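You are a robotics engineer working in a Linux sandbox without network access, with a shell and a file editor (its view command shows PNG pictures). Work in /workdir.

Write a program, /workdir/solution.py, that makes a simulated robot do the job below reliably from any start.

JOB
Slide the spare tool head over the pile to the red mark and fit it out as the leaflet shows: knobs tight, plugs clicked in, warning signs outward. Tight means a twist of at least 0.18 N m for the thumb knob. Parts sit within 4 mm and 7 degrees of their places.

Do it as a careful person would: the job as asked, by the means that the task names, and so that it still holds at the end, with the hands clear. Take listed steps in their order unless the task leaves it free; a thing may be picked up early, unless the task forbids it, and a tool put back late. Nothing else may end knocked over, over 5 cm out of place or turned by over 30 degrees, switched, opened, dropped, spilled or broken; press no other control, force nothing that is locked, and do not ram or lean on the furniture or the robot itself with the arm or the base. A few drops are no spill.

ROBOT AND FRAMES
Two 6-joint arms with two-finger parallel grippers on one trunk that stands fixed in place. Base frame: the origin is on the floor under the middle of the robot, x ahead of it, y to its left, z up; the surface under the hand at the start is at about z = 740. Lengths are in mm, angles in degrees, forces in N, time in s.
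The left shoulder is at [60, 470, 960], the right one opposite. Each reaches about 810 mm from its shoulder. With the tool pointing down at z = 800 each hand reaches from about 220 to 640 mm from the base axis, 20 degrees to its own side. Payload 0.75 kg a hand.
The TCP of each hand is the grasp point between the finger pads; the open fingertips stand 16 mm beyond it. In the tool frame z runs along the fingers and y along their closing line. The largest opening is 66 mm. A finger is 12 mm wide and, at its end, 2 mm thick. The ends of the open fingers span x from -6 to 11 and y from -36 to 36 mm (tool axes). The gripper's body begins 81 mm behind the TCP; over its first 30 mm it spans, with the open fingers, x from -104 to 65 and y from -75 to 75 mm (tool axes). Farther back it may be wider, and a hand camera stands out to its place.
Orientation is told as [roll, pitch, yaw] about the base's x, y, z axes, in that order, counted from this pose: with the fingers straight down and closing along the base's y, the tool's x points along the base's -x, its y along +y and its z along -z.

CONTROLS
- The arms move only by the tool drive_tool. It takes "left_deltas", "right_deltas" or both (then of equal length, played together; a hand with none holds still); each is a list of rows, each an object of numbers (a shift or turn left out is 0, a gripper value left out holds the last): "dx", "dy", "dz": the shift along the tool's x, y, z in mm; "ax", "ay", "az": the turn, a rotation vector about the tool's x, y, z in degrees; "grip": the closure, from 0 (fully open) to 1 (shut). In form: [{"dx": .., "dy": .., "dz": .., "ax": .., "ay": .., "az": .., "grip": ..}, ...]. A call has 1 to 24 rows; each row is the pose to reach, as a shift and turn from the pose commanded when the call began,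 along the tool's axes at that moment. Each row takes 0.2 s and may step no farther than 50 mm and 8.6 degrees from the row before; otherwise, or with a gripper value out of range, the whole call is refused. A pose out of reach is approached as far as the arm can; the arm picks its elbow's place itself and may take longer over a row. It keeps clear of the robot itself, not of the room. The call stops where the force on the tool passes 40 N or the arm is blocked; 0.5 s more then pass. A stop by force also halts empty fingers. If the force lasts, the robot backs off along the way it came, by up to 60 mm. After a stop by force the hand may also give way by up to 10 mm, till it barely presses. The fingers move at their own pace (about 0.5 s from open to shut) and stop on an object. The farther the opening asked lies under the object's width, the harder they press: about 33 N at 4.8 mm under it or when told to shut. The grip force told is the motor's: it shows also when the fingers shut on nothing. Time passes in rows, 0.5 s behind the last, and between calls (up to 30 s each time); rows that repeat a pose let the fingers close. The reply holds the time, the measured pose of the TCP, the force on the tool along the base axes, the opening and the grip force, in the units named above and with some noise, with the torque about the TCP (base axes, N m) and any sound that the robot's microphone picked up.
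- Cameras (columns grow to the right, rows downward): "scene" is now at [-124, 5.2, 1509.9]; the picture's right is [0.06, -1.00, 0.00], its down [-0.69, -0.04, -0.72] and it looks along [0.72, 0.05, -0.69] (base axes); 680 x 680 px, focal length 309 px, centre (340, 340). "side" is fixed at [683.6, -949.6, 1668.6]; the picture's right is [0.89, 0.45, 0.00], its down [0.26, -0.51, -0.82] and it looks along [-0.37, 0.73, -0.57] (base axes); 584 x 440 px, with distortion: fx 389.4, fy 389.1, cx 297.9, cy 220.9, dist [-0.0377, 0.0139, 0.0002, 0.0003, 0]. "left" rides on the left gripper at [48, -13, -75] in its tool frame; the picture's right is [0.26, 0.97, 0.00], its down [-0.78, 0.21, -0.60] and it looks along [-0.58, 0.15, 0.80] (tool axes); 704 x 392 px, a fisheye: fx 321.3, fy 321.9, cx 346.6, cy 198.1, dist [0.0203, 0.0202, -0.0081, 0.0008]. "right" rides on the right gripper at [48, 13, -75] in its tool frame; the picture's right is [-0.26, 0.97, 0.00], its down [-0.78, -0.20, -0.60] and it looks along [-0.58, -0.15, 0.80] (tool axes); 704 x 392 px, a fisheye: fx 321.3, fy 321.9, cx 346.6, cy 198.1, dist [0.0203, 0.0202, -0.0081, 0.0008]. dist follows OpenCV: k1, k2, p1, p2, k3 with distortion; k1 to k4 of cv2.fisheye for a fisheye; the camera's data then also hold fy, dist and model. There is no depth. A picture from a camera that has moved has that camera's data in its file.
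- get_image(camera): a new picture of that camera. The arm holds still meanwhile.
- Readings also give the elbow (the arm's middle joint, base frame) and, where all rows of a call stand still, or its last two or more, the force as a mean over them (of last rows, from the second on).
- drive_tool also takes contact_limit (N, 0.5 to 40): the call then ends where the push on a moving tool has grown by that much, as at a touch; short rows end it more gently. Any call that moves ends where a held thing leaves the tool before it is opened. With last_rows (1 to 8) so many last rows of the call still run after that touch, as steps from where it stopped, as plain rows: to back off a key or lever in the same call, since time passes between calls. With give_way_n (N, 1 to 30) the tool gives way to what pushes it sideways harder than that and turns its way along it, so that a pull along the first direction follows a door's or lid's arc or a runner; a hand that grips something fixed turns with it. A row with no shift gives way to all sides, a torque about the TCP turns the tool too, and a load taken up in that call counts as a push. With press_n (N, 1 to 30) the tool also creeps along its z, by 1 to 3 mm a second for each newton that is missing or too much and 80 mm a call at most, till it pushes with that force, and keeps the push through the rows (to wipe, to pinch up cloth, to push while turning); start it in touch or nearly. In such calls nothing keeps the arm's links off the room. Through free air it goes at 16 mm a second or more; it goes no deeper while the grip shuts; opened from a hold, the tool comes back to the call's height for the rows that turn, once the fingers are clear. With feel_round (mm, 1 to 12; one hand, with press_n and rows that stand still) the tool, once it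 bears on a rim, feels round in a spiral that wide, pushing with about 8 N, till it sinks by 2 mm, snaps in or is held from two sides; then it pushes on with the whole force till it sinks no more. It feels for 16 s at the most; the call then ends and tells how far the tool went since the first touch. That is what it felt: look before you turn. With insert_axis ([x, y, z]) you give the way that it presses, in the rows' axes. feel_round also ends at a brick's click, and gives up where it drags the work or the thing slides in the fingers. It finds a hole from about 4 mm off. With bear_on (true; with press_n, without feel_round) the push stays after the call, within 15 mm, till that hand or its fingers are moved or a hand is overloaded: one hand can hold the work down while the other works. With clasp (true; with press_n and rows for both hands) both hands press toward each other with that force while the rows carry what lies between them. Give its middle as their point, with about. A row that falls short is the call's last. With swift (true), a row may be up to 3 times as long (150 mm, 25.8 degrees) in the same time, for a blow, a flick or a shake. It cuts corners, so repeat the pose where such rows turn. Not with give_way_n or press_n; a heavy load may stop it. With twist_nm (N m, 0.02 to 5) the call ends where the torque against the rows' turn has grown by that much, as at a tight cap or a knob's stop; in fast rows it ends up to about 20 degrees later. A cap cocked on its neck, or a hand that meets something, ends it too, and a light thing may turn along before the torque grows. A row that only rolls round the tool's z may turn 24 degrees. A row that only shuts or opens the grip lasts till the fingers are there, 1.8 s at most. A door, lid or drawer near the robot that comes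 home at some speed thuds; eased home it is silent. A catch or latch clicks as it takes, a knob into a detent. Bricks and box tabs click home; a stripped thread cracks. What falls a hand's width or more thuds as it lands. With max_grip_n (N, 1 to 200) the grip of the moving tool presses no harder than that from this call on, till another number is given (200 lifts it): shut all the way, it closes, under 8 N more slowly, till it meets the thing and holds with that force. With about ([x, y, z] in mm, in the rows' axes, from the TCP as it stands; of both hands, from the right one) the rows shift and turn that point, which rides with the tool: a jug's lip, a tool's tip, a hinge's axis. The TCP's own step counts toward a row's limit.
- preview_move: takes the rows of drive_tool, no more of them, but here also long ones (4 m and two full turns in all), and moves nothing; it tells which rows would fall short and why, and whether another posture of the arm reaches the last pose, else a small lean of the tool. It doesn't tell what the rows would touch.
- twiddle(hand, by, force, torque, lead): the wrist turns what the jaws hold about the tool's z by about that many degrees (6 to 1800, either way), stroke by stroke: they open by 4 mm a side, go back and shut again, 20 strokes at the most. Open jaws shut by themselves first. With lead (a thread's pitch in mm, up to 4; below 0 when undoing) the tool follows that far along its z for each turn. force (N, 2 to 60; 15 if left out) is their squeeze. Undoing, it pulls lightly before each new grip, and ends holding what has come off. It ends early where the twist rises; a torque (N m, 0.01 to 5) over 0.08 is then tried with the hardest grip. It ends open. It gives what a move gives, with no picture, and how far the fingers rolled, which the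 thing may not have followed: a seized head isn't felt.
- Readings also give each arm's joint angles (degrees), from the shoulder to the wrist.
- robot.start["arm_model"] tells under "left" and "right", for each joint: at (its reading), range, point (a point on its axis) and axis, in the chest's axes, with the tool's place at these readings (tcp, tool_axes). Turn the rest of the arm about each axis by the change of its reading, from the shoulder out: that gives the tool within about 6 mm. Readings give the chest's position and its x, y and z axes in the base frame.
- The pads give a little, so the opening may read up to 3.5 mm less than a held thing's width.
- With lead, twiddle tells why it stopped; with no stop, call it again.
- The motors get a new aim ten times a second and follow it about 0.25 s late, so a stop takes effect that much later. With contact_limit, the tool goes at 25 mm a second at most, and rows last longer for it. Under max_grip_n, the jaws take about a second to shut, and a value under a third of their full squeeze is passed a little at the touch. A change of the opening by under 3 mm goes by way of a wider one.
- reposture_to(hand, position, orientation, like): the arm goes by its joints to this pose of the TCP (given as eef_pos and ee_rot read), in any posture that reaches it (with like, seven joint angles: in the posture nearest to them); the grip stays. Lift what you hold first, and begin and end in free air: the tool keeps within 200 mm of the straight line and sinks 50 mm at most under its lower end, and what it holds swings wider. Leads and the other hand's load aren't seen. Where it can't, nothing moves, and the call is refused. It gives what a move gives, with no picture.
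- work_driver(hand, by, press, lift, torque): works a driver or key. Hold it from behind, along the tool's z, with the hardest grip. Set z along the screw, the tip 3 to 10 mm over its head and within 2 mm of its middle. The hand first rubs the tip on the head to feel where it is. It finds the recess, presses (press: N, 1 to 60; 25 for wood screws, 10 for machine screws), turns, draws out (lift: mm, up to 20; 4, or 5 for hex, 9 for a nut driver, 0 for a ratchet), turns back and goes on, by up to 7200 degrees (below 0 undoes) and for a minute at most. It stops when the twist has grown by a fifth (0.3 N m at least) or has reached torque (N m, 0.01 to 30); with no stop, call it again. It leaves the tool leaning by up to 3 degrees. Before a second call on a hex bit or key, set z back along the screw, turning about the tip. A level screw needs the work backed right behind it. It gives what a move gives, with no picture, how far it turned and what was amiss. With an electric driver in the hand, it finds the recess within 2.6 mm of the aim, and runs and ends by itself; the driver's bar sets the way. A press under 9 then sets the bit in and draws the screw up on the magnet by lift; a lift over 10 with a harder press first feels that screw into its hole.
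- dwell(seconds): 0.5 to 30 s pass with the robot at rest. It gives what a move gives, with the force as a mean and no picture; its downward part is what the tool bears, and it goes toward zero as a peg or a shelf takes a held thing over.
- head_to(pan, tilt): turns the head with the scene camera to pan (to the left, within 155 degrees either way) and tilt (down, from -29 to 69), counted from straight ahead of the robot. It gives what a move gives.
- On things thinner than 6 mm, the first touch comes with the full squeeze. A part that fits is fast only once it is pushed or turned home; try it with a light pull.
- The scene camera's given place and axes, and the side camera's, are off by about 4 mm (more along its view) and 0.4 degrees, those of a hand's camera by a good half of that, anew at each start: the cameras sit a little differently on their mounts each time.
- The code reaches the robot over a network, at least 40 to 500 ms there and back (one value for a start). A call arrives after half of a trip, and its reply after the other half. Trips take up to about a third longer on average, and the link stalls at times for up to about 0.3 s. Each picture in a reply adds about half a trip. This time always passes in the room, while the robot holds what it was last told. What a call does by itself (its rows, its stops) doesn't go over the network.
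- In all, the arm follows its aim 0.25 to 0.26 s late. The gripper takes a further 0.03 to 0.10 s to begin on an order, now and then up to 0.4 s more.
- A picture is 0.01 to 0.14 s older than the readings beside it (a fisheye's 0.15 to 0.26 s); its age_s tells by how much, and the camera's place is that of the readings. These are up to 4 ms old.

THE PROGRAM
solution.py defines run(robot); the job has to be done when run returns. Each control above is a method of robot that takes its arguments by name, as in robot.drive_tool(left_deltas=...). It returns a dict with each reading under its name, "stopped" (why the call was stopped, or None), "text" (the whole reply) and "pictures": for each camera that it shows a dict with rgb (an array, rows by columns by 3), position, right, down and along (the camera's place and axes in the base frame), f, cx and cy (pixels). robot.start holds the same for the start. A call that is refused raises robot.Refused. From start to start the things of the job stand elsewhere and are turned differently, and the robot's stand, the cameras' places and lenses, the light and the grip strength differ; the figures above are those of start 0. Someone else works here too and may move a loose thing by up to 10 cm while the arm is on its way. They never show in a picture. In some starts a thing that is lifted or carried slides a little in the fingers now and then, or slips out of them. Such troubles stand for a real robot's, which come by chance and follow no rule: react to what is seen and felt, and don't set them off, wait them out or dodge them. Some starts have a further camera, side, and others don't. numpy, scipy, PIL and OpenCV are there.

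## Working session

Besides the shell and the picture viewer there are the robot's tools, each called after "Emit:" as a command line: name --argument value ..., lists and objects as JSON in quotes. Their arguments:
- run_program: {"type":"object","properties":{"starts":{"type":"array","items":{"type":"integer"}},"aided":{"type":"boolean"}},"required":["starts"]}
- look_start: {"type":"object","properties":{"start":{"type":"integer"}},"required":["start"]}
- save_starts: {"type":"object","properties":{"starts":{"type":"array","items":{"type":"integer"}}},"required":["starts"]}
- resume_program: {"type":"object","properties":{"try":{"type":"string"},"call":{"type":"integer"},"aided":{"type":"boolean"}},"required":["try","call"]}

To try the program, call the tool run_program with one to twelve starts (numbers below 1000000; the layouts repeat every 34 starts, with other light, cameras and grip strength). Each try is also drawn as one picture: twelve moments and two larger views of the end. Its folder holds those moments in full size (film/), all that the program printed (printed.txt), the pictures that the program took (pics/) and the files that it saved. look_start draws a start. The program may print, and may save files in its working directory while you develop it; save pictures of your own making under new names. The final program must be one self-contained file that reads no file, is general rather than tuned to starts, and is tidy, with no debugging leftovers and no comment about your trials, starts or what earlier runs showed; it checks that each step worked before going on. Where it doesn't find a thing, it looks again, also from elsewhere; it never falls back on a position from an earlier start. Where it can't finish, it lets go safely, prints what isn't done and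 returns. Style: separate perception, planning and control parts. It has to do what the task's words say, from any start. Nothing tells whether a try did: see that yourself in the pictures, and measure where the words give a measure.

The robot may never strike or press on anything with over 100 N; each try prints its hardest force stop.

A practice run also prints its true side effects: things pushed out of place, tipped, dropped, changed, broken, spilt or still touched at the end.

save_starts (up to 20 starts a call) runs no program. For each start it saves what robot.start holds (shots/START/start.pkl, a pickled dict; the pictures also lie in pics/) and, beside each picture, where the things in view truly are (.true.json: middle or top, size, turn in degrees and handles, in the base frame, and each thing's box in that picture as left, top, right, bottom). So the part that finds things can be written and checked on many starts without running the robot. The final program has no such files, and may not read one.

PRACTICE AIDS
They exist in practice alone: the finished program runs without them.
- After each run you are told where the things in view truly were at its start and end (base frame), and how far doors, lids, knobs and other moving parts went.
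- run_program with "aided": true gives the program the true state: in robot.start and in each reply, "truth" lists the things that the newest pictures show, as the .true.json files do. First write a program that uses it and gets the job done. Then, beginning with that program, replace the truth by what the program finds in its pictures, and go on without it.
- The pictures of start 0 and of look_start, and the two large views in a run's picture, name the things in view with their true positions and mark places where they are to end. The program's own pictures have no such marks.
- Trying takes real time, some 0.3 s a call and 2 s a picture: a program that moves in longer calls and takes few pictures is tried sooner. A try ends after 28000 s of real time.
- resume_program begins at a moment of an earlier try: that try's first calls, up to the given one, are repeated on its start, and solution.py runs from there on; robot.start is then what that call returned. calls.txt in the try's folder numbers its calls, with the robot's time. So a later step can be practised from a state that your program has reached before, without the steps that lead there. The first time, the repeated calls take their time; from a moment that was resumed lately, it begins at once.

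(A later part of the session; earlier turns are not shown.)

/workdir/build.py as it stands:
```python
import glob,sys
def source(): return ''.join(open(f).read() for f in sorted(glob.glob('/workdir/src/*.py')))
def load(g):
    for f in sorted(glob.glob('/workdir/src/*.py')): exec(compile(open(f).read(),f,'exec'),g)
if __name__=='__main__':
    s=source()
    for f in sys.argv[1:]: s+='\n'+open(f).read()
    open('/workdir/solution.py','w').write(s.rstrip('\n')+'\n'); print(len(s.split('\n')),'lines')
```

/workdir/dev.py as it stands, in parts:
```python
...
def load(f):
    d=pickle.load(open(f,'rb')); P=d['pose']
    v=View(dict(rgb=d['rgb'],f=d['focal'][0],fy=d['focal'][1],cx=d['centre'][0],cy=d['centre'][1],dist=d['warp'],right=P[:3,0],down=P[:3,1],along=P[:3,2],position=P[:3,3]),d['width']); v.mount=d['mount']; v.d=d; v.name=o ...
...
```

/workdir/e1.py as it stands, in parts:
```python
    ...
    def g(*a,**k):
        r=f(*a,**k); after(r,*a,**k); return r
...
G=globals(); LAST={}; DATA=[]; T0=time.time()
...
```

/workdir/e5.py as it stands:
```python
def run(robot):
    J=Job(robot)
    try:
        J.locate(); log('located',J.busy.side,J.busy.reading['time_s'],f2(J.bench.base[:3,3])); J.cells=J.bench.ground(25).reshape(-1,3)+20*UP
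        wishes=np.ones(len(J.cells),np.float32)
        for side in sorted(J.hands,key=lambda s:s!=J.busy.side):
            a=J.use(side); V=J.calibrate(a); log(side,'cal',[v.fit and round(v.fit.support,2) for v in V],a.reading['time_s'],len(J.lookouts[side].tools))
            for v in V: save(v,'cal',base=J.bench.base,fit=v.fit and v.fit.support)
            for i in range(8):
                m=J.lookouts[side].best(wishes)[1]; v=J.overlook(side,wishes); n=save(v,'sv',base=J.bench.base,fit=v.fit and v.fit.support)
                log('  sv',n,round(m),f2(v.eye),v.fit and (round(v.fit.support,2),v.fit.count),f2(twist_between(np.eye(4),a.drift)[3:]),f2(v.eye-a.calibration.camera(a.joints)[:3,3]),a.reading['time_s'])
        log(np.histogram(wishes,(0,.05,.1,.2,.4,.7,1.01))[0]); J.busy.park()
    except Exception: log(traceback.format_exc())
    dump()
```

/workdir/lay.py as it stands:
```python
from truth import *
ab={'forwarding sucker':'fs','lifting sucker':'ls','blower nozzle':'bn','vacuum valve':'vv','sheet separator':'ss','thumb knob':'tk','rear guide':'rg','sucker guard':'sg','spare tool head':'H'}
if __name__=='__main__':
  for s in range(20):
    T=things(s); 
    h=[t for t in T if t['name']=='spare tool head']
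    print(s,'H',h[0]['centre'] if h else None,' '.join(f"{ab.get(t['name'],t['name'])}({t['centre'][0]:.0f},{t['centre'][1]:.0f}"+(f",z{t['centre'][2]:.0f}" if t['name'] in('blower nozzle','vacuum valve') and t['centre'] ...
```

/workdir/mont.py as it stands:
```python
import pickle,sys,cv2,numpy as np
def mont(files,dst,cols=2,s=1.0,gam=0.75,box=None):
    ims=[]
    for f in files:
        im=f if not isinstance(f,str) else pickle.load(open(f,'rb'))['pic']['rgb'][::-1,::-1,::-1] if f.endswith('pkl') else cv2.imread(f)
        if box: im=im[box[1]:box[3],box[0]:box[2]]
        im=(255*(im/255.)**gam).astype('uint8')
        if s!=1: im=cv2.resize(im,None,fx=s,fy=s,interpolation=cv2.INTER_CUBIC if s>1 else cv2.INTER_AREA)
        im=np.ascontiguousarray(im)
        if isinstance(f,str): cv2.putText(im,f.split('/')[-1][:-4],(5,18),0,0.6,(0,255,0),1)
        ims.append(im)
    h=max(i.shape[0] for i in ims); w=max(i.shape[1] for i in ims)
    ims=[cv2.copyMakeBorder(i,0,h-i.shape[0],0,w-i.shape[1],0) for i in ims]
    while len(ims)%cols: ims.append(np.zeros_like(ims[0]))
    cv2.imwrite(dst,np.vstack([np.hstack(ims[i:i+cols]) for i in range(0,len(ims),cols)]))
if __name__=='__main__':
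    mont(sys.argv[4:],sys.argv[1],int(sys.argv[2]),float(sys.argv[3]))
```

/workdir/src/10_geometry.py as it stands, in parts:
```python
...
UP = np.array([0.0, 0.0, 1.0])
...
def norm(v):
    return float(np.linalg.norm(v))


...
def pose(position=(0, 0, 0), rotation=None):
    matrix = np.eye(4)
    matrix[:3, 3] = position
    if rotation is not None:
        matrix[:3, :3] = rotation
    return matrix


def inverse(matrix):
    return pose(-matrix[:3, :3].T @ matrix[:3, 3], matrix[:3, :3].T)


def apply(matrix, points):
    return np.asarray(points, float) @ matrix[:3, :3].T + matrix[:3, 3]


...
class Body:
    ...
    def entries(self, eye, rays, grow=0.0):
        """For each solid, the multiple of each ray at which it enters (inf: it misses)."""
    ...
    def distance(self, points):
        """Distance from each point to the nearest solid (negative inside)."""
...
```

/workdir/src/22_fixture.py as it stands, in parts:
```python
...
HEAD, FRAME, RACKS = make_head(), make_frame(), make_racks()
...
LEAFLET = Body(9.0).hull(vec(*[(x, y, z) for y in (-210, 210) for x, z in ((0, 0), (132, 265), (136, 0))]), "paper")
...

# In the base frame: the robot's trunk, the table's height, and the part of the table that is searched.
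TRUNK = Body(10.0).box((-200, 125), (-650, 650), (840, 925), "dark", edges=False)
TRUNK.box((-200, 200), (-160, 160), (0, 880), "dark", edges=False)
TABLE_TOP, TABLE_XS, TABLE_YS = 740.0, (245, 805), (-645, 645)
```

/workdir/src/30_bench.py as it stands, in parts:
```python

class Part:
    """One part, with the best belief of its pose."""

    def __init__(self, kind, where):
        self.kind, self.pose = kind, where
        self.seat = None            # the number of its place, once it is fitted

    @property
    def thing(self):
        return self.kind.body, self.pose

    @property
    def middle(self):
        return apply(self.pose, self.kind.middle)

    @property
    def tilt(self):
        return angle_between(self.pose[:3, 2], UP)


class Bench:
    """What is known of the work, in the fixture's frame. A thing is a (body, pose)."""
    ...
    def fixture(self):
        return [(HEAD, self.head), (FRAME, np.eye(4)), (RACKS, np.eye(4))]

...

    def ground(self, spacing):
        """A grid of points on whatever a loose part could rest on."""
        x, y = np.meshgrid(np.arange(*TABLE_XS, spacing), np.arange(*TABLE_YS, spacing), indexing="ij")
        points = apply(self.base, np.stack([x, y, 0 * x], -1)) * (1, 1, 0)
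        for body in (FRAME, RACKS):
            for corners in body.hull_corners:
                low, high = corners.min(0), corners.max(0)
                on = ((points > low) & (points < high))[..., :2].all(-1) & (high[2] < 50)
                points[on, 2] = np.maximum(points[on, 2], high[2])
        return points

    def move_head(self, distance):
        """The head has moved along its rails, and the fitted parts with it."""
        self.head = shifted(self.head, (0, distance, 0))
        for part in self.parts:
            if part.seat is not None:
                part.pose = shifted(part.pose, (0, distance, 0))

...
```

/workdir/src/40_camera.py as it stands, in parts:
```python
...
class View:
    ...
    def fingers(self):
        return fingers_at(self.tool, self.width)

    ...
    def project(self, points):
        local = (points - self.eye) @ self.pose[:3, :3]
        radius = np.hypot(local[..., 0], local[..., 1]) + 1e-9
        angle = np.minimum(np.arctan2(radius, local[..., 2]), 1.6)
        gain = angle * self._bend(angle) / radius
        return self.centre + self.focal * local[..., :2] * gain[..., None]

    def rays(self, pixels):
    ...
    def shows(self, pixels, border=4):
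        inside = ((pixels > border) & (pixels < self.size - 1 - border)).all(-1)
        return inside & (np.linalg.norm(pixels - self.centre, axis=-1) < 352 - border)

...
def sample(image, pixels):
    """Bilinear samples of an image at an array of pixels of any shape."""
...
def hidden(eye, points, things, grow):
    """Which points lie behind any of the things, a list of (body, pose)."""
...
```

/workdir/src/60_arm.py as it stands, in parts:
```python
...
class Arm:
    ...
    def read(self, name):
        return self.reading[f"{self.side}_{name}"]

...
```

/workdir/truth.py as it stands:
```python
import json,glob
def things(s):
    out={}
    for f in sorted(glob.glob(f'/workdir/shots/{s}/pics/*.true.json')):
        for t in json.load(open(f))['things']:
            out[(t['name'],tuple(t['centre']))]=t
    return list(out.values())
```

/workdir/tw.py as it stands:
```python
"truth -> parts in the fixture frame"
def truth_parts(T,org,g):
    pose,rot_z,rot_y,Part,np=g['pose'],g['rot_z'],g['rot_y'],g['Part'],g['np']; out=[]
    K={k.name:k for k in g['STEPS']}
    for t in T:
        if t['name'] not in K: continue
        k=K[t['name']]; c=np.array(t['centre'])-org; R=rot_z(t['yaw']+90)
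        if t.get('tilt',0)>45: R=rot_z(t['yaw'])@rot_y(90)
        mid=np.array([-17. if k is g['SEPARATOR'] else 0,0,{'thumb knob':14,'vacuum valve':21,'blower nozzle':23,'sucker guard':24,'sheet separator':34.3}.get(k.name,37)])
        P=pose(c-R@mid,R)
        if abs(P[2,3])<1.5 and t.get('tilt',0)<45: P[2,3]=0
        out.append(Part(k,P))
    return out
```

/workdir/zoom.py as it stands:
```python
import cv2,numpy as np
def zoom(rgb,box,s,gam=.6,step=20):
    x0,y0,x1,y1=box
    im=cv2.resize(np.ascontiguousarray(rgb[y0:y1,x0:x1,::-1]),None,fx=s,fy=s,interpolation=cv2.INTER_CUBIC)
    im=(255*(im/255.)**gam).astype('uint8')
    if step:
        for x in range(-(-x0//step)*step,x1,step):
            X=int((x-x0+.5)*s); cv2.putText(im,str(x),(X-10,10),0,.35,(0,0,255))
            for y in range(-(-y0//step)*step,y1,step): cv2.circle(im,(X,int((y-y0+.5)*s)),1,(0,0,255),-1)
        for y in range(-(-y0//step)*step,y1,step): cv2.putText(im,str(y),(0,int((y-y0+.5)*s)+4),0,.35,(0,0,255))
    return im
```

View /workdir/v/a.png

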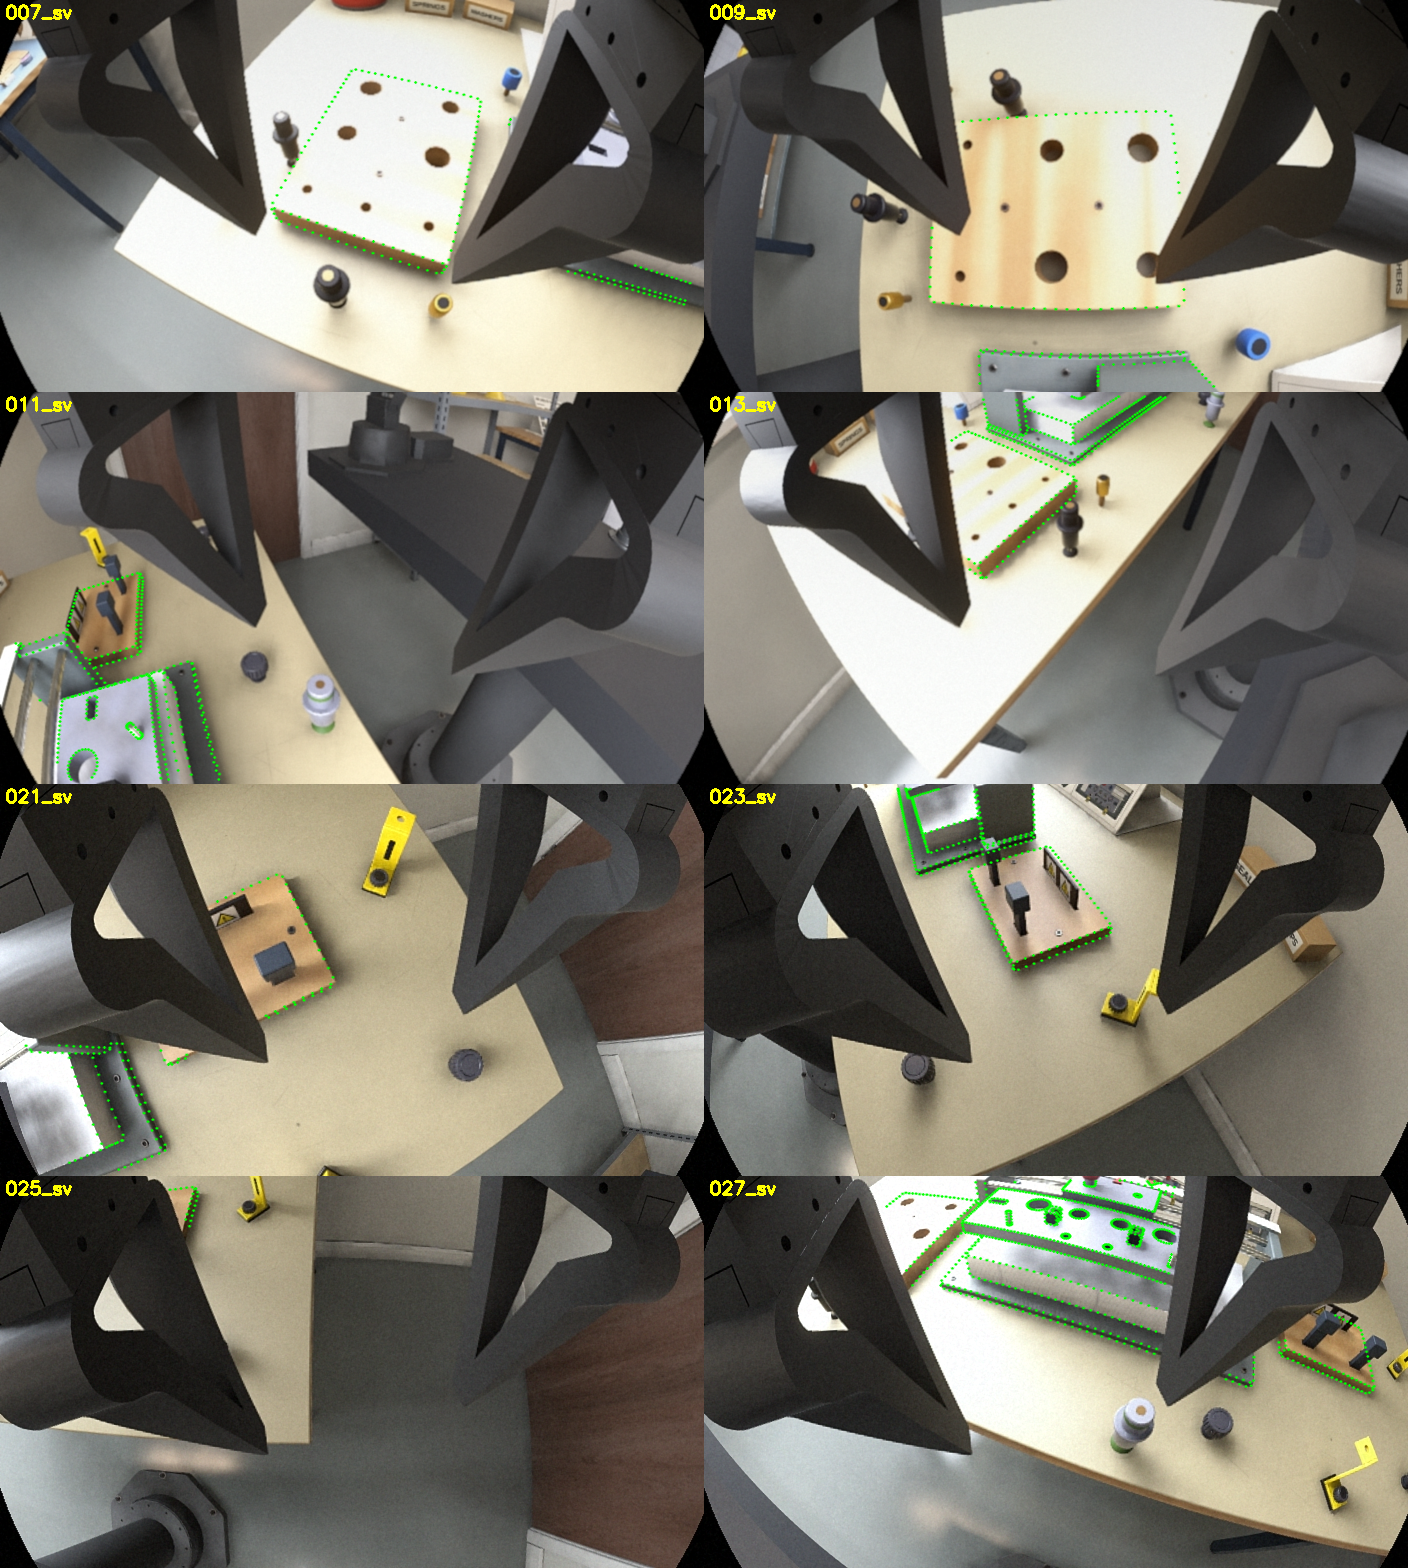

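```bash
cd /workdir && python - <<'EOF'
p='src/22_fixture.py'; s=open(p).read()
s=s.replace("""# In the base frame: the robot's trunk, the table's height, and the part of the table that is searched.
""","""TABLE_XS, TABLE_YS = (-240, 300), (-570, 555)       # the part of the table that is searched

# In the base frame: the robot's trunk, and the table's height.
""").replace("TABLE_TOP, TABLE_XS, TABLE_YS = 740.0, (245, 805), (-645, 645)","TABLE_TOP = 740.0")
open(p,'w').write(s)
p='src/30_bench.py'; s=open(p).read()
a=s.index("    def ground"); b=s.index("    def move_head")
s=s[:a]+s[b:]
s=s.replace("class Part:",'''def ground_level(points):
    """The height of what a loose part rests on at each point: the table, or the low parts of the fixture."""
    level = np.zeros(points.shape[:-1])
    for corners in FRAME.hull_corners + RACKS.hull_corners:
        low, high = corners.min(0), corners.max(0)
        if high[2] < 50:
            level = np.maximum(level, high[2] * ((points > low) & (points < high))[..., :2].all(-1))
    return level


def ground_grid(spacing):
    x, y = np.meshgrid(np.arange(*TABLE_XS, spacing), np.arange(*TABLE_YS, spacing), indexing="ij")
    return np.stack([x, y, ground_level(np.stack([x, y, x], -1))], -1)


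class Part:''')
open(p,'w').write(s)
p='e5.py'; s=open(p).read()
s=s.replace("J.cells=J.bench.ground(25).reshape(-1,3)+20*UP","J.cells=ground_grid(25).reshape(-1,3)+20*UP; J.cells=J.cells[(J.cells[:,0]-J.bench.base[0,3]<810)&(LEAFLET.distance(J.cells-(190,-90,0))>0)]")
open(p,'w').write(s)
EOF
python build.py e1.py e5.py
```

```text
2009 lines
```

Emit:
run_program --starts '[0,2,4,6,7,16,17,11]' --aided true

```text
start 0: the program ran to its end; ended at 122 s after 63 calls; force stops 0; side effects: none; picture: runs/028_start0/film.png
truly, at the start (base frame, mm): lifting sucker middle [757.0, 316.0, 777.0], turned -130.0 degrees; forwarding sucker middle [457.0, 593.0, 777.0], turned -115.0 degrees; sheet separator middle [640.0, -42.0, 774.0], turned 159.0 degrees; rear guide middle [495.0, -190.0, 777.0], turned -90.0 degrees; lifting sucker middle [618.0, 409.0, 777.0], turned 89.0 degrees; forwarding sucker middle [429.0, 327.0, 777.0], turned -104.0 degrees; sheet separator middle [332.0, -364.0, 774.0], turned 14.0 degrees; rear guide middle [495.0, -280.0, 777.0], turned -90.0 degrees; sucker guard middle [565.0, -235.0, 764.0], turned -90.0 degrees; blower nozzle middle [340.0, 171.0, 763.0], turned -76.0 degrees; thumb knob middle [672.0, -200.0, 754.0], turned -36.0 degrees; blower nozzle middle [648.0, 225.0, 763.0], turned 153.0 degrees; thumb knob middle [322.0, -118.0, 754.0], turned 168.0 degrees; vacuum valve middle [353.0, 83.0, 761.0], turned 22.0 degrees; spare tool head middle [489.0, 121.0, 836.0], slid to 0.0 (shut 0.0, open 40.0)
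truly, at the end (base frame, mm): lifting sucker middle [757.0, 316.0, 777.0], turned -130.0 degrees; forwarding sucker middle [457.0, 593.0, 777.0], turned -115.0 degrees; sheet separator middle [640.0, -42.0, 774.0], turned 159.0 degrees; rear guide middle [495.0, -190.0, 777.0], turned -90.0 degrees; lifting sucker middle [618.0, 409.0, 777.0], turned 89.0 degrees; forwarding sucker middle [429.0, 327.0, 777.0], turned -104.0 degrees; sheet separator middle [332.0, -364.0, 774.0], turned 14.0 degrees; rear guide middle [495.0, -280.0, 777.0], turned -90.0 degrees; sucker guard middle [565.0, -235.0, 764.0], turned -90.0 degrees; blower nozzle middle [340.0, 171.0, 763.0], turned -76.0 degrees; thumb knob middle [672.0, -200.0, 754.0], turned -36.0 degrees; blower nozzle middle [648.0, 225.0, 763.0], turned 153.0 degrees; thumb knob middle [322.0, -118.0, 754.0], turned 168.0 degrees; vacuum valve middle [353.0, 83.0, 761.0], turned 22.0 degrees
truly, parts that move: spare tool head slides from 0 (shut) to 40 (open) mm: 0 at the start, 0 to 0 on the way, 0 at the end

start 2: the program ran to its end; ended at 129 s after 65 calls; force stops 0; side effects: none; picture: runs/028_start2/film.png
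truly, at the start (base frame, mm): lifting sucker middle [466.0, 233.0, 777.0], turned -45.0 degrees; forwarding sucker middle [615.0, 179.0, 777.0], turned 0.0 degrees; sheet separator middle [328.0, -16.0, 774.0], turned -74.0 degrees; rear guide middle [495.0, -290.0, 777.0], turned -90.0 degrees; lifting sucker middle [350.0, 179.0, 777.0], turned 117.0 degrees; forwarding sucker middle [638.0, 244.0, 777.0], turned 125.0 degrees; sheet separator middle [296.0, -174.0, 774.0], turned -49.0 degrees; rear guide middle [495.0, -380.0, 777.0], turned -90.0 degrees; sucker guard middle [565.0, -335.0, 764.0], turned -90.0 degrees; blower nozzle middle [639.0, 370.0, 763.0], turned -74.0 degrees; thumb knob middle [727.0, -327.0, 754.0], turned 114.0 degrees; blower nozzle middle [346.0, 505.0, 763.0], turned -15.0 degrees; thumb knob middle [352.0, -73.0, 754.0], turned -165.0 degrees; vacuum valve middle [306.0, 332.0, 761.0], turned -96.0 degrees; spare tool head middle [489.0, 21.0, 836.0], slid to 0.0 (shut 0.0, open 40.0)
truly, at the end (base frame, mm): lifting sucker middle [466.0, 233.0, 777.0], turned -45.0 degrees; forwarding sucker middle [615.0, 179.0, 777.0], turned 0.0 degrees; sheet separator middle [328.0, -16.0, 774.0], turned -74.0 degrees; rear guide middle [495.0, -290.0, 777.0], turned -90.0 degrees; lifting sucker middle [350.0, 179.0, 777.0], turned 117.0 degrees; forwarding sucker middle [638.0, 244.0, 777.0], turned 125.0 degrees; sheet separator middle [296.0, -174.0, 774.0], turned -49.0 degrees; rear guide middle [495.0, -380.0, 777.0], turned -90.0 degrees; sucker guard middle [565.0, -335.0, 764.0], turned -90.0 degrees; blower nozzle middle [639.0, 370.0, 763.0], turned -74.0 degrees; thumb knob middle [727.0, -327.0, 754.0], turned 114.0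 degrees; blower nozzle middle [346.0, 505.0, 763.0], turned -15.0 degrees; thumb knob middle [352.0, -73.0, 754.0], turned -165.0 degrees; vacuum valve middle [306.0, 332.0, 761.0], turned -96.0 degrees
truly, parts that move: spare tool head slides from 0 (shut) to 40 (open) mm: 0 at the start, 0 to 0 on the way, 0 at the end

start 4: the program ran to its end; ended at 106 s after 62 calls; force stops 0; side effects: none; picture: runs/028_start4/film.png
truly, at the start (base frame, mm): lifting sucker middle [325.0, 169.0, 777.0], turned 121.0 degrees; forwarding sucker middle [659.0, 39.0, 777.0], turned 74.0 degrees; sheet separator middle [422.0, -469.0, 774.0], turned 170.0 degrees; rear guide middle [545.0, -340.0, 777.0], turned -90.0 degrees; lifting sucker middle [366.0, 325.0, 777.0], turned 28.0 degrees; forwarding sucker middle [670.0, 148.0, 777.0], turned -146.0 degrees; sheet separator middle [450.0, -267.0, 774.0], turned -22.0 degrees; rear guide middle [545.0, -430.0, 777.0], turned -90.0 degrees; sucker guard middle [615.0, -385.0, 764.0], turned -90.0 degrees; blower nozzle middle [376.0, 122.0, 763.0], turned 40.0 degrees; thumb knob middle [516.0, -578.0, 754.0], turned -115.0 degrees; blower nozzle middle [401.0, 161.0, 763.0], turned 145.0 degrees; thumb knob middle [379.0, -306.0, 754.0], turned 89.0 degrees; vacuum valve middle [450.0, 179.0, 761.0], turned 6.0 degrees; spare tool head middle [539.0, -29.0, 836.0], slid to 0.0 (shut 0.0, open 40.0)
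truly, at the end (base frame, mm): lifting sucker middle [325.0, 169.0, 777.0], turned 121.0 degrees; forwarding sucker middle [659.0, 39.0, 777.0], turned 74.0 degrees; sheet separator middle [422.0, -469.0, 774.0], turned 170.0 degrees; rear guide middle [545.0, -340.0, 777.0], turned -90.0 degrees; lifting sucker middle [366.0, 325.0, 777.0], turned 28.0 degrees; forwarding sucker middle [670.0, 148.0, 777.0], turned -146.0 degrees; sheet separator middle [450.0, -267.0, 774.0], turned -22.0 degrees; rear guide middle [545.0, -430.0, 777.0], turned -90.0 degrees; sucker guard middle [615.0, -385.0, 764.0], turned -90.0 degrees; blower nozzle middle [376.0, 122.0, 763.0], turned 40.0 degrees; thumb knob middle [516.0, -578.0, 754.0], turned -115.0 degrees; blower nozzle middle [401.0, 161.0, 763.0], turned 145.0 degrees; thumb knob middle [379.0, -306.0, 754.0], turned 89.0 degrees; vacuum valve middle [450.0, 179.0, 761.0], turned 6.0 degrees
truly, parts that move: spare tool head slides from 0 (shut) to 40 (open) mm: 0 at the start, 0 to 0 on the way, 0 at the end

start 6: the program ran to its end; ended at 135 s after 64 calls; force stops 0; side effects: none; picture: runs/028_start6/film.png
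truly, at the start (base frame, mm): lifting sucker middle [517.0, 438.0, 777.0], turned -86.0 degrees; forwarding sucker middle [666.0, 248.0, 777.0], turned -93.0 degrees; sheet separator middle [432.0, -484.0, 774.0], turned 37.0 degrees; rear guide middle [445.0, -290.0, 777.0], turned -90.0 degrees; lifting sucker middle [268.0, 38.0, 777.0], turned 48.0 degrees; forwarding sucker middle [271.0, 203.0, 777.0], turned -108.0 degrees; sheet separator middle [641.0, -423.0, 774.0], turned -178.0 degrees; rear guide middle [445.0, -380.0, 777.0], turned -90.0 degrees; sucker guard middle [515.0, -335.0, 764.0], turned -90.0 degrees; blower nozzle middle [303.0, -14.0, 763.0], turned -1.0 degrees; thumb knob middle [313.0, -225.0, 754.0], turned 87.0 degrees; blower nozzle middle [310.0, -101.0, 763.0], turned -56.0 degrees; thumb knob middle [579.0, -290.0, 754.0], turned 141.0 degrees; vacuum valve middle [522.0, 226.0, 752.0], turned 168.0 degrees; spare tool head middle [439.0, 21.0, 836.0], slid to 0.0 (shut 0.0, open 40.0)
truly, at the end (base frame, mm): lifting sucker middle [517.0, 438.0, 777.0], turned -86.0 degrees; forwarding sucker middle [666.0, 248.0, 777.0], turned -93.0 degrees; sheet separator middle [432.0, -484.0, 774.0], turned 37.0 degrees; rear guide middle [445.0, -290.0, 777.0], turned -90.0 degrees; lifting sucker middle [268.0, 38.0, 777.0], turned 48.0 degrees; forwarding sucker middle [271.0, 203.0, 777.0], turned -108.0 degrees; sheet separator middle [641.0, -423.0, 774.0], turned -178.0 degrees; rear guide middle [445.0, -380.0, 777.0], turned -90.0 degrees; sucker guard middle [515.0, -335.0, 764.0], turned -90.0 degrees; blower nozzle middle [303.0, -14.0, 763.0], turned -1.0 degrees; thumb knob middle [313.0, -225.0, 754.0], turned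 87.0 degrees; blower nozzle middle [310.0, -101.0, 763.0], turned -56.0 degrees; thumb knob middle [579.0, -290.0, 754.0], turned 141.0 degrees; vacuum valve middle [522.0, 226.0, 752.0], turned 168.0 degrees
truly, parts that move: spare tool head slides from 0 (shut) to 40 (open) mm: 0 at the start, 0 to 0 on the way, 0 at the end

start 7: the program ran to its end; ended at 112 s after 62 calls; force stops 0; side effects: none; picture: runs/028_start7/film.png
truly, at the start (base frame, mm): lifting sucker middle [489.0, 215.0, 777.0], turned -39.0 degrees; forwarding sucker middle [696.0, 164.0, 777.0], turned 0.0 degrees; sheet separator middle [680.0, -130.0, 774.0], turned 73.0 degrees; rear guide middle [545.0, -290.0, 777.0], turned -90.0 degrees; lifting sucker middle [655.0, 328.0, 777.0], turned -130.0 degrees; forwarding sucker middle [388.0, 65.0, 777.0], turned 170.0 degrees; sheet separator middle [477.0, -479.0, 774.0], turned 169.0 degrees; rear guide middle [545.0, -380.0, 777.0], turned -90.0 degrees; sucker guard middle [615.0, -335.0, 764.0], turned -90.0 degrees; blower nozzle middle [663.0, 425.0, 763.0], turned -41.0 degrees; thumb knob middle [699.0, -195.0, 754.0], turned 16.0 degrees; blower nozzle middle [441.0, 96.0, 763.0], turned 53.0 degrees; thumb knob middle [471.0, -272.0, 754.0], turned 70.0 degrees; vacuum valve middle [390.0, 378.0, 761.0], turned -33.0 degrees; spare tool head middle [539.0, 21.0, 836.0], slid to 0.0 (shut 0.0, open 40.0)
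truly, at the end (base frame, mm): lifting sucker middle [489.0, 215.0, 777.0], turned -39.0 degrees; forwarding sucker middle [696.0, 164.0, 777.0], turned 0.0 degrees; sheet separator middle [680.0, -130.0, 774.0], turned 73.0 degrees; rear guide middle [545.0, -290.0, 777.0], turned -90.0 degrees; lifting sucker middle [655.0, 328.0, 777.0], turned -130.0 degrees; forwarding sucker middle [388.0, 65.0, 777.0], turned 170.0 degrees; sheet separator middle [477.0, -479.0, 774.0], turned 169.0 degrees; rear guide middle [545.0, -380.0, 777.0], turned -90.0 degrees; blower nozzle middle [663.0, 425.0, 763.0], turned -41.0 degrees; thumb knob middle [699.0, -195.0, 754.0], turned 16.0 degrees; blower nozzle middle [441.0, 96.0, 763.0], turned 53.0 degrees; thumb knob middle [471.0, -272.0, 754.0], turned 70.0 degrees; vacuum valve middle [390.0, 378.0, 761.0], turned -33.0 degrees
truly, parts that move: spare tool head slides from 0 (shut) to 40 (open) mm: 0 at the start, 0 to 0 on the way, 0 at the end

start 16: the program ran to its end; ended at 120 s after 63 calls; force stops 0; side effects: none; picture: runs/028_start16/film.png
truly, at the start (base frame, mm): lifting sucker middle [306.0, 371.0, 777.0], turned 174.0 degrees; forwarding sucker middle [699.0, 341.0, 777.0], turned -167.0 degrees; sheet separator middle [315.0, -2.0, 774.0], turned 77.0 degrees; rear guide middle [495.0, -340.0, 777.0], turned -90.0 degrees; lifting sucker middle [302.0, 207.0, 777.0], turned -104.0 degrees; forwarding sucker middle [418.0, 463.0, 777.0], turned -6.0 degrees; sheet separator middle [519.0, -271.0, 774.0], turned 66.0 degrees; rear guide middle [495.0, -430.0, 777.0], turned -90.0 degrees; sucker guard middle [565.0, -385.0, 764.0], turned -90.0 degrees; blower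 nozzle middle [388.0, 99.0, 763.0], turned 133.0 degrees; thumb knob middle [312.0, -227.0, 754.0], turned 40.0 degrees; blower nozzle middle [587.0, 239.0, 766.0], turned 1.0 degrees; thumb knob middle [321.0, -300.0, 754.0], turned -166.0 degrees; vacuum valve middle [696.0, 291.0, 761.0], turned 78.0 degrees; spare tool head middle [489.0, -29.0, 836.0], slid to 0.0 (shut 0.0, open 40.0)
truly, at the end (base frame, mm): lifting sucker middle [306.0, 371.0, 777.0], turned 174.0 degrees; forwarding sucker middle [699.0, 341.0, 777.0], turned -167.0 degrees; sheet separator middle [315.0, -2.0, 774.0], turned 77.0 degrees; rear guide middle [495.0, -340.0, 777.0], turned -90.0 degrees; lifting sucker middle [302.0, 207.0, 777.0], turned -104.0 degrees; forwarding sucker middle [418.0, 463.0, 777.0], turned -6.0 degrees; sheet separator middle [519.0, -271.0, 774.0], turned 66.0 degrees; rear guide middle [495.0, -430.0, 777.0], turned -90.0 degrees; sucker guard middle [565.0, -385.0, 764.0], turned -90.0 degrees; blower nozzle middle [388.0, 99.0, 763.0], turned 133.0 degrees; thumb knob middle [312.0, -227.0, 754.0], turned 40.0 degrees; blower nozzle middle [587.0, 239.0, 766.0], turned 1.0 degrees; thumb knob middle [321.0, -300.0, 754.0], turned -166.0 degrees; vacuum valve middle [696.0, 291.0, 761.0], turned 78.0 degrees
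truly, parts that move: spare tool head slides from 0 (shut) to 40 (open) mm: 0 at the start, 0 to 0 on the way, 0 at the end

start 17: the program ran to its end; ended at 115 s after 62 calls; force stops 0; side effects: none; picture: runs/028_start17/film.png
truly, at the start (base frame, mm): lifting sucker middle [323.0, 139.0, 777.0], turned -95.0 degrees; forwarding sucker middle [599.0, 274.0, 777.0], turned -18.0 degrees; sheet separator middle [642.0, -274.0, 774.0], turned -157.0 degrees; rear guide middle [495.0, -290.0, 777.0], turned -90.0 degrees; lifting sucker middle [377.0, 204.0, 777.0], turned 155.0 degrees; forwarding sucker middle [383.0, 5.0, 777.0], turned -114.0 degrees; sheet separator middle [295.0, -420.0, 774.0], turned 3.0 degrees; rear guide middle [495.0, -380.0, 777.0], turned -90.0 degrees; sucker guard middle [565.0, -335.0, 764.0], turned -90.0 degrees; blower nozzle middle [353.0, 362.0, 766.0], turned 19.0 degrees; thumb knob middle [299.0, -274.0, 754.0], turned -80.0 degrees; blower nozzle middle [356.0, 85.0, 763.0], turned 113.0 degrees; thumb knob middle [386.0, -365.0, 754.0], turned 179.0 degrees; vacuum valve middle [477.0, 186.0, 771.0], turned 84.0 degrees; spare tool head middle [489.0, 21.0, 836.0], slid to 0.0 (shut 0.0, open 40.0)
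truly, at the end (base frame, mm): lifting sucker middle [323.0, 139.0, 777.0], turned -95.0 degrees; forwarding sucker middle [599.0, 274.0, 777.0], turned -18.0 degrees; sheet separator middle [642.0, -274.0, 774.0], turned -157.0 degrees; rear guide middle [495.0, -290.0, 777.0], turned -90.0 degrees; lifting sucker middle [377.0, 204.0, 777.0], turned 155.0 degrees; forwarding sucker middle [383.0, 5.0, 777.0], turned -114.0 degrees; sheet separator middle [295.0, -420.0, 774.0], turned 3.0 degrees; rear guide middle [495.0, -380.0, 777.0], turned -90.0 degrees; sucker guard middle [565.0, -335.0, 764.0], turned -90.0 degrees; blower nozzle middle [353.0, 362.0, 766.0], turned 19.0 degrees; thumb knob middle [299.0, -274.0, 754.0], turned -80.0 degrees; blower nozzle middle [356.0, 85.0, 763.0], turned 113.0 degrees; thumb knob middle [386.0, -365.0, 754.0], turned 179.0 degrees; vacuum valve middle [477.0, 186.0, 771.0], turned 84.0 degrees
truly, parts that move: spare tool head slides from 0 (shut) to 40 (open) mm: 0 at the start, 0 to 0 on the way, 0 at the end

start 11: the program ran to its end; ended at 115 s after 63 calls; force stops 0; side effects: none; picture: runs/028_start11/film.png
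truly, at the start (base frame, mm): lifting sucker middle [434.0, 166.0, 777.0], turned -51.0 degrees; forwarding sucker middle [421.0, 265.0, 777.0], turned 34.0 degrees; sheet separator middle [418.0, 2.0, 774.0], turned -51.0 degrees; rear guide middle [595.0, -240.0, 777.0], turned -90.0 degrees; lifting sucker middle [739.0, 266.0, 777.0], turned 140.0 degrees; forwarding sucker middle [622.0, 498.0, 777.0], turned -127.0 degrees; sheet separator middle [452.0, -328.0, 774.0], turned -72.0 degrees; rear guide middle [595.0, -330.0, 777.0], turned -90.0 degrees; sucker guard middle [665.0, -285.0, 764.0], turned -90.0 degrees; blower nozzle middle [750.0, 507.0, 763.0], turned -124.0 degrees; thumb knob middle [474.0, -189.0, 754.0], turned -96.0 degrees; blower nozzle middle [730.0, 169.0, 763.0], turned 168.0 degrees; thumb knob middle [545.0, -348.0, 754.0], turned -160.0 degrees; vacuum valve middle [587.0, 263.0, 761.0], turned -146.0 degrees; spare tool head middle [589.0, 71.0, 836.0], slid to 0.0 (shut 0.0, open 40.0)
truly, at the end (base frame, mm): lifting sucker middle [434.0, 166.0, 777.0], turned -51.0 degrees; forwarding sucker middle [421.0, 265.0, 777.0], turned 34.0 degrees; sheet separator middle [418.0, 2.0, 774.0], turned -51.0 degrees; rear guide middle [595.0, -240.0, 777.0], turned -90.0 degrees; lifting sucker middle [739.0, 266.0, 777.0], turned 140.0 degrees; forwarding sucker middle [622.0, 498.0, 777.0], turned -127.0 degrees; sheet separator middle [452.0, -328.0, 774.0], turned -72.0 degrees; rear guide middle [595.0, -330.0, 777.0], turned -90.0 degrees; sucker guard middle [665.0, -285.0, 764.0], turned -90.0 degrees; blower nozzle middle [750.0, 507.0, 763.0], turned -124.0 degrees; thumb knob middle [474.0, -189.0, 754.0], turned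 -96.0 degrees; blower nozzle middle [730.0, 169.0, 763.0], turned 168.0 degrees; thumb knob middle [545.0, -348.0, 754.0], turned -160.0 degrees
truly, parts that move: spare tool head slides from 0 (shut) to 40 (open) mm: 0 at the start, 0 to 0 on the way, 0 at the end
```

```bash
cd /workdir; for d in runs/028*; do echo $d $(grep -E "located|cal|real|^\[|Error|Trouble" $d/log.txt | tr '\n' ' '); done
```

```text
runs/028_start0 located left 6.2 [-498.6 -106.2 -740.2] left cal [0.75, 0.7, 0.68, 0.69, 0.71, 0.71] 23.3 775 right cal [0.7, 0.73, 0.68, 0.7, 0.72, 0.71] 87.3 834 [157 234 168 161 76 126] real time 88
runs/028_start11 located left 5.9 [-596.1 -61.4 -740.2] left cal [0.74, 0.7, 0.72, 0.69, 0.75, 0.74] 24.8 771 right cal [0.73, 0.72, 0.68, 0.68, 0.73, 0.72] 83.3 760 [206 177 131 114 65 145] real time 87
runs/028_start16 located left 6.1 [-481.2 23. -739. ] left cal [0.7, 0.7, 0.73, 0.63, 0.7, 0.7] 23.6 784 right cal [0.75, 0.78, 0.77, 0.71, 0.73, 0.74] 82.3 758 [190 155 201 168 81 127] real time 93
runs/028_start17 located left 5.9 [-494.9 -21.6 -740.5] left cal [0.75, 0.73, 0.78, 0.75, 0.74, 0.76] 22.5 773 right cal [0.7, 0.73, 0.74, 0.68, 0.71, 0.7] 79.3 812 [161 242 163 126 100 130] real time 86
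runs/028_start2 located left 6.2 [-490.3 -21. -738.6] left cal [0.72, 0.66, 0.7, 0.64, 0.74, 0.68] 25.4 770 right cal [0.71, 0.71, 0.69, 0.64, 0.68, 0.7] 85.3 754 [170 186 199 162 77 128] real time 99
runs/028_start4 located left 5.7 [-536.9 21.4 -740.2] left cal [0.7, 0.62, 0.66, 0.63, 0.66, 0.7] 22.2 774 right cal [0.74, 0.76, 0.74, 0.69, 0.73, 0.72] 72.3 759 [196 169 182 113 97 137] real time 85
runs/028_start6 located left 6.0 [-416.2 -28. -738.3] left cal [0.73, 0.69, 0.67, 0.63, 0.7, 0.69] 25.4 712 right cal [None, None, None, 0.74, 0.76, 0.73] 91.8 706 [143 184 233 187 67 108] real time 98
runs/028_start7 located left 6.3 [-530.5 -23.6 -739.2] left cal [0.73, 0.7, 0.71, 0.72, 0.74, 0.75] 24.8 775 right cal [0.73, 0.71, 0.72, 0.63, 0.71, 0.74] 78.6 723 [168 218 169 145 69 125] real time 86
```

```bash
cd /workdir
cat > sv.py <<'EOF'
from dev import *
from truth import things
from tw import truth_parts
from lay import ab
RUNS={12:'027_start12',**{s:f'028_start{s}/' for s in(0,2,4,6,7,11,16,17)}}
def data(s):
    T=things(s)
    if s==12: T.append(dict(name='sheet separator',centre=[657,-468,774],yaw=-137))
    h=[t for t in T if t['name']=='spare tool head'][0]; org=np.array([h['centre'][0]+1,h['centre'][1]-1,740.])
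    V=[load(f) for f in sorted(glob.glob(f'runs/{RUNS[s]}/cap/*.pkl'))]
    V=[v for v in V if v.d['fit'] or 'sv' in v.name]
    B=Bench(pose(-org)); return B,V,truth_parts(T,org,globals())
EOF
cat > c1.py <<'EOF'
from sv import *
import collections
def surface(view,thing,screens):
    body,where=thing; u=view.project(apply(where,body.corners)); lo,hi=u.min(0),u.max(0); st=max(1.5,norm(hi-lo)/30)
    px=np.stack(np.meshgrid(np.arange(lo[0],hi[0],st),np.arange(lo[1],hi[1],st)),-1).reshape(-1,2); px=px[view.shows(px)]
    if not len(px): return px,[]
    back=inverse(where); rays=view.rays(px); e=body.entries(apply(back,view.eye),rays@where[:3,:3],-.8); d=e.min(0); m=np.isfinite(d)
    P=view.eye+rays[m]*d[m,None]; k=~hidden(view.eye,P,screens,1.5)
    return px[m][k],np.array(body.hull_colours+body.drum_colours)[e.argmin(0)[m][k]]
S=collections.defaultdict(list); crops=collections.defaultdict(list)
for s in RUNS:
    B,V,P=data(s); G=ground_grid(15).reshape(-1,3); G=G[(G[:,2]==0)&(G[:,0]<150)]
    for v in V:
        u=v.project(G); m=v.shows(u); g=G[m]; g=g[~hidden(v.eye,g,B.fixture()+v.fingers(),3)]
        if len(g)<20: continue
        tt=sample(v.tone,v.project(g))
        for p in P:
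            if norm(p.middle-v.eye)>420: continue
            px,c=surface(v,p.thing,B.fixture()+v.fingers()+[q.thing for q in P if q is not p])
            if len(px)<60: continue
            near=np.argsort(np.linalg.norm(g-p.middle,axis=1))[:60]; t0=np.median(tt[near],0); t=sample(v.tone,px)
            for n in set(c):
                if (c==n).sum()>8: S[ab[p.kind.name],n].append(np.r_[np.median(t[c==n],0)-t0,t0])
            u=v.project(p.middle).astype(int); im=np.pad(v.rgb,((40,40),(40,40),(0,0)))[u[1]:u[1]+80,u[0]:u[0]+80][::-1,::-1,::-1]; crops[p.kind.name].append(im)
M=np.array([[1/3,1/3,1/3],[1,-1,0],[.5,.5,-1]])
for k in sorted(S):
    a=np.array(S[k])[:,:3]@M.T; print(k,len(a),*[np.percentile(a[:,i],(3,50,97)) for i in range(3)])
print('table',np.percentile(np.vstack(list(S.values()))[:,3:]@M.T,(3,50,97),axis=0).T)
rng=np.random.default_rng(0)
cv2.imwrite('v/a.png',np.vstack([np.hstack([c[i] for i in rng.choice(len(c),17,False)]) for c in crops.values()]))
EOF
python c1.py
```

```text
('bn', np.str_('brass')) 93 [-0.74 -0.55 -0.33] [0.09 0.17 0.24] [0.29 0.51 0.69]
('bn', np.str_('bronze')) 59 [-1.14 -0.78 -0.46] [0.08 0.13 0.17] [0.18 0.28 0.4 ]
('fs', np.str_('green')) 79 [-1.08 -0.67 -0.27] [-0.23 -0.15 -0.04] [-0.09  0.03  0.16]
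('fs', np.str_('pale')) 84 [-0.66 -0.22  0.08] [-0.08 -0.05  0.03] [-0.3  -0.21 -0.06]
('ls', np.str_('dark')) 94 [-1.44 -1.05 -0.79] [-0.06 -0.01  0.07] [-0.22 -0.15  0.05]
('rg', np.str_('dark')) 125 [-1.2  -0.72 -0.54] [-0.16 -0.11  0.  ] [-0.4  -0.32 -0.1 ]
('sg', np.str_('dark')) 35 [-0.98 -0.56 -0.4 ] [-0.06 -0.01  0.07] [-0.08  0.07  0.26]
('ss', np.str_('dark')) 99 [-1.27 -0.78 -0.48] [-0.06  0.01  0.06] [-0.16  0.11  0.56]
('ss', np.str_('yellow')) 106 [-0.6  -0.14  0.2 ] [-0.03  0.04  0.09] [0.34 0.92 1.27]
('tk', np.str_('dark')) 93 [-0.77 -0.61 -0.31] [-0.07 -0.05  0.  ] [-0.3  -0.26 -0.13]
('vv', np.str_('blue')) 49 [-0.78 -0.45 -0.21] [-0.48 -0.3  -0.  ] [-0.89 -0.7  -0.19]
('vv', np.str_('bronze')) 11 [-1.17 -0.81  0.08] [-0.22  0.01  0.14] [-0.52 -0.03  0.09]
table [[4.61 5.04 5.48]
 [0.02 0.11 0.18]
 [0.08 0.25 0.35]]Traceback (most recent call last):
  File "/workdir/c1.py", line 30, in <module>
    cv2.imwrite('v/a.png',np.vstack([np.hstack([c[i] for i in rng.choice(len(c),17,False)]) for c in crops.values()]))
                                     ~~~~~~~~~^^^^^^^^^^^^^^^^^^^^^^^^^^^^^^^^^^^^^^^^^^^^^
    return _nx.concatenate(arrs, 1, dtype=dtype, casting=casting)
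           ~~~~~~~~~~~~~~~^^^^^^^^^^^^^^^^^^^^^^^^^^^^^^^^^^^^^^^
ValueError: all the input array dimensions except for the concatenation axis must match exactly, but along dimension 0, the array at index 0 has size 80 and the array at index 13 has size 0
```

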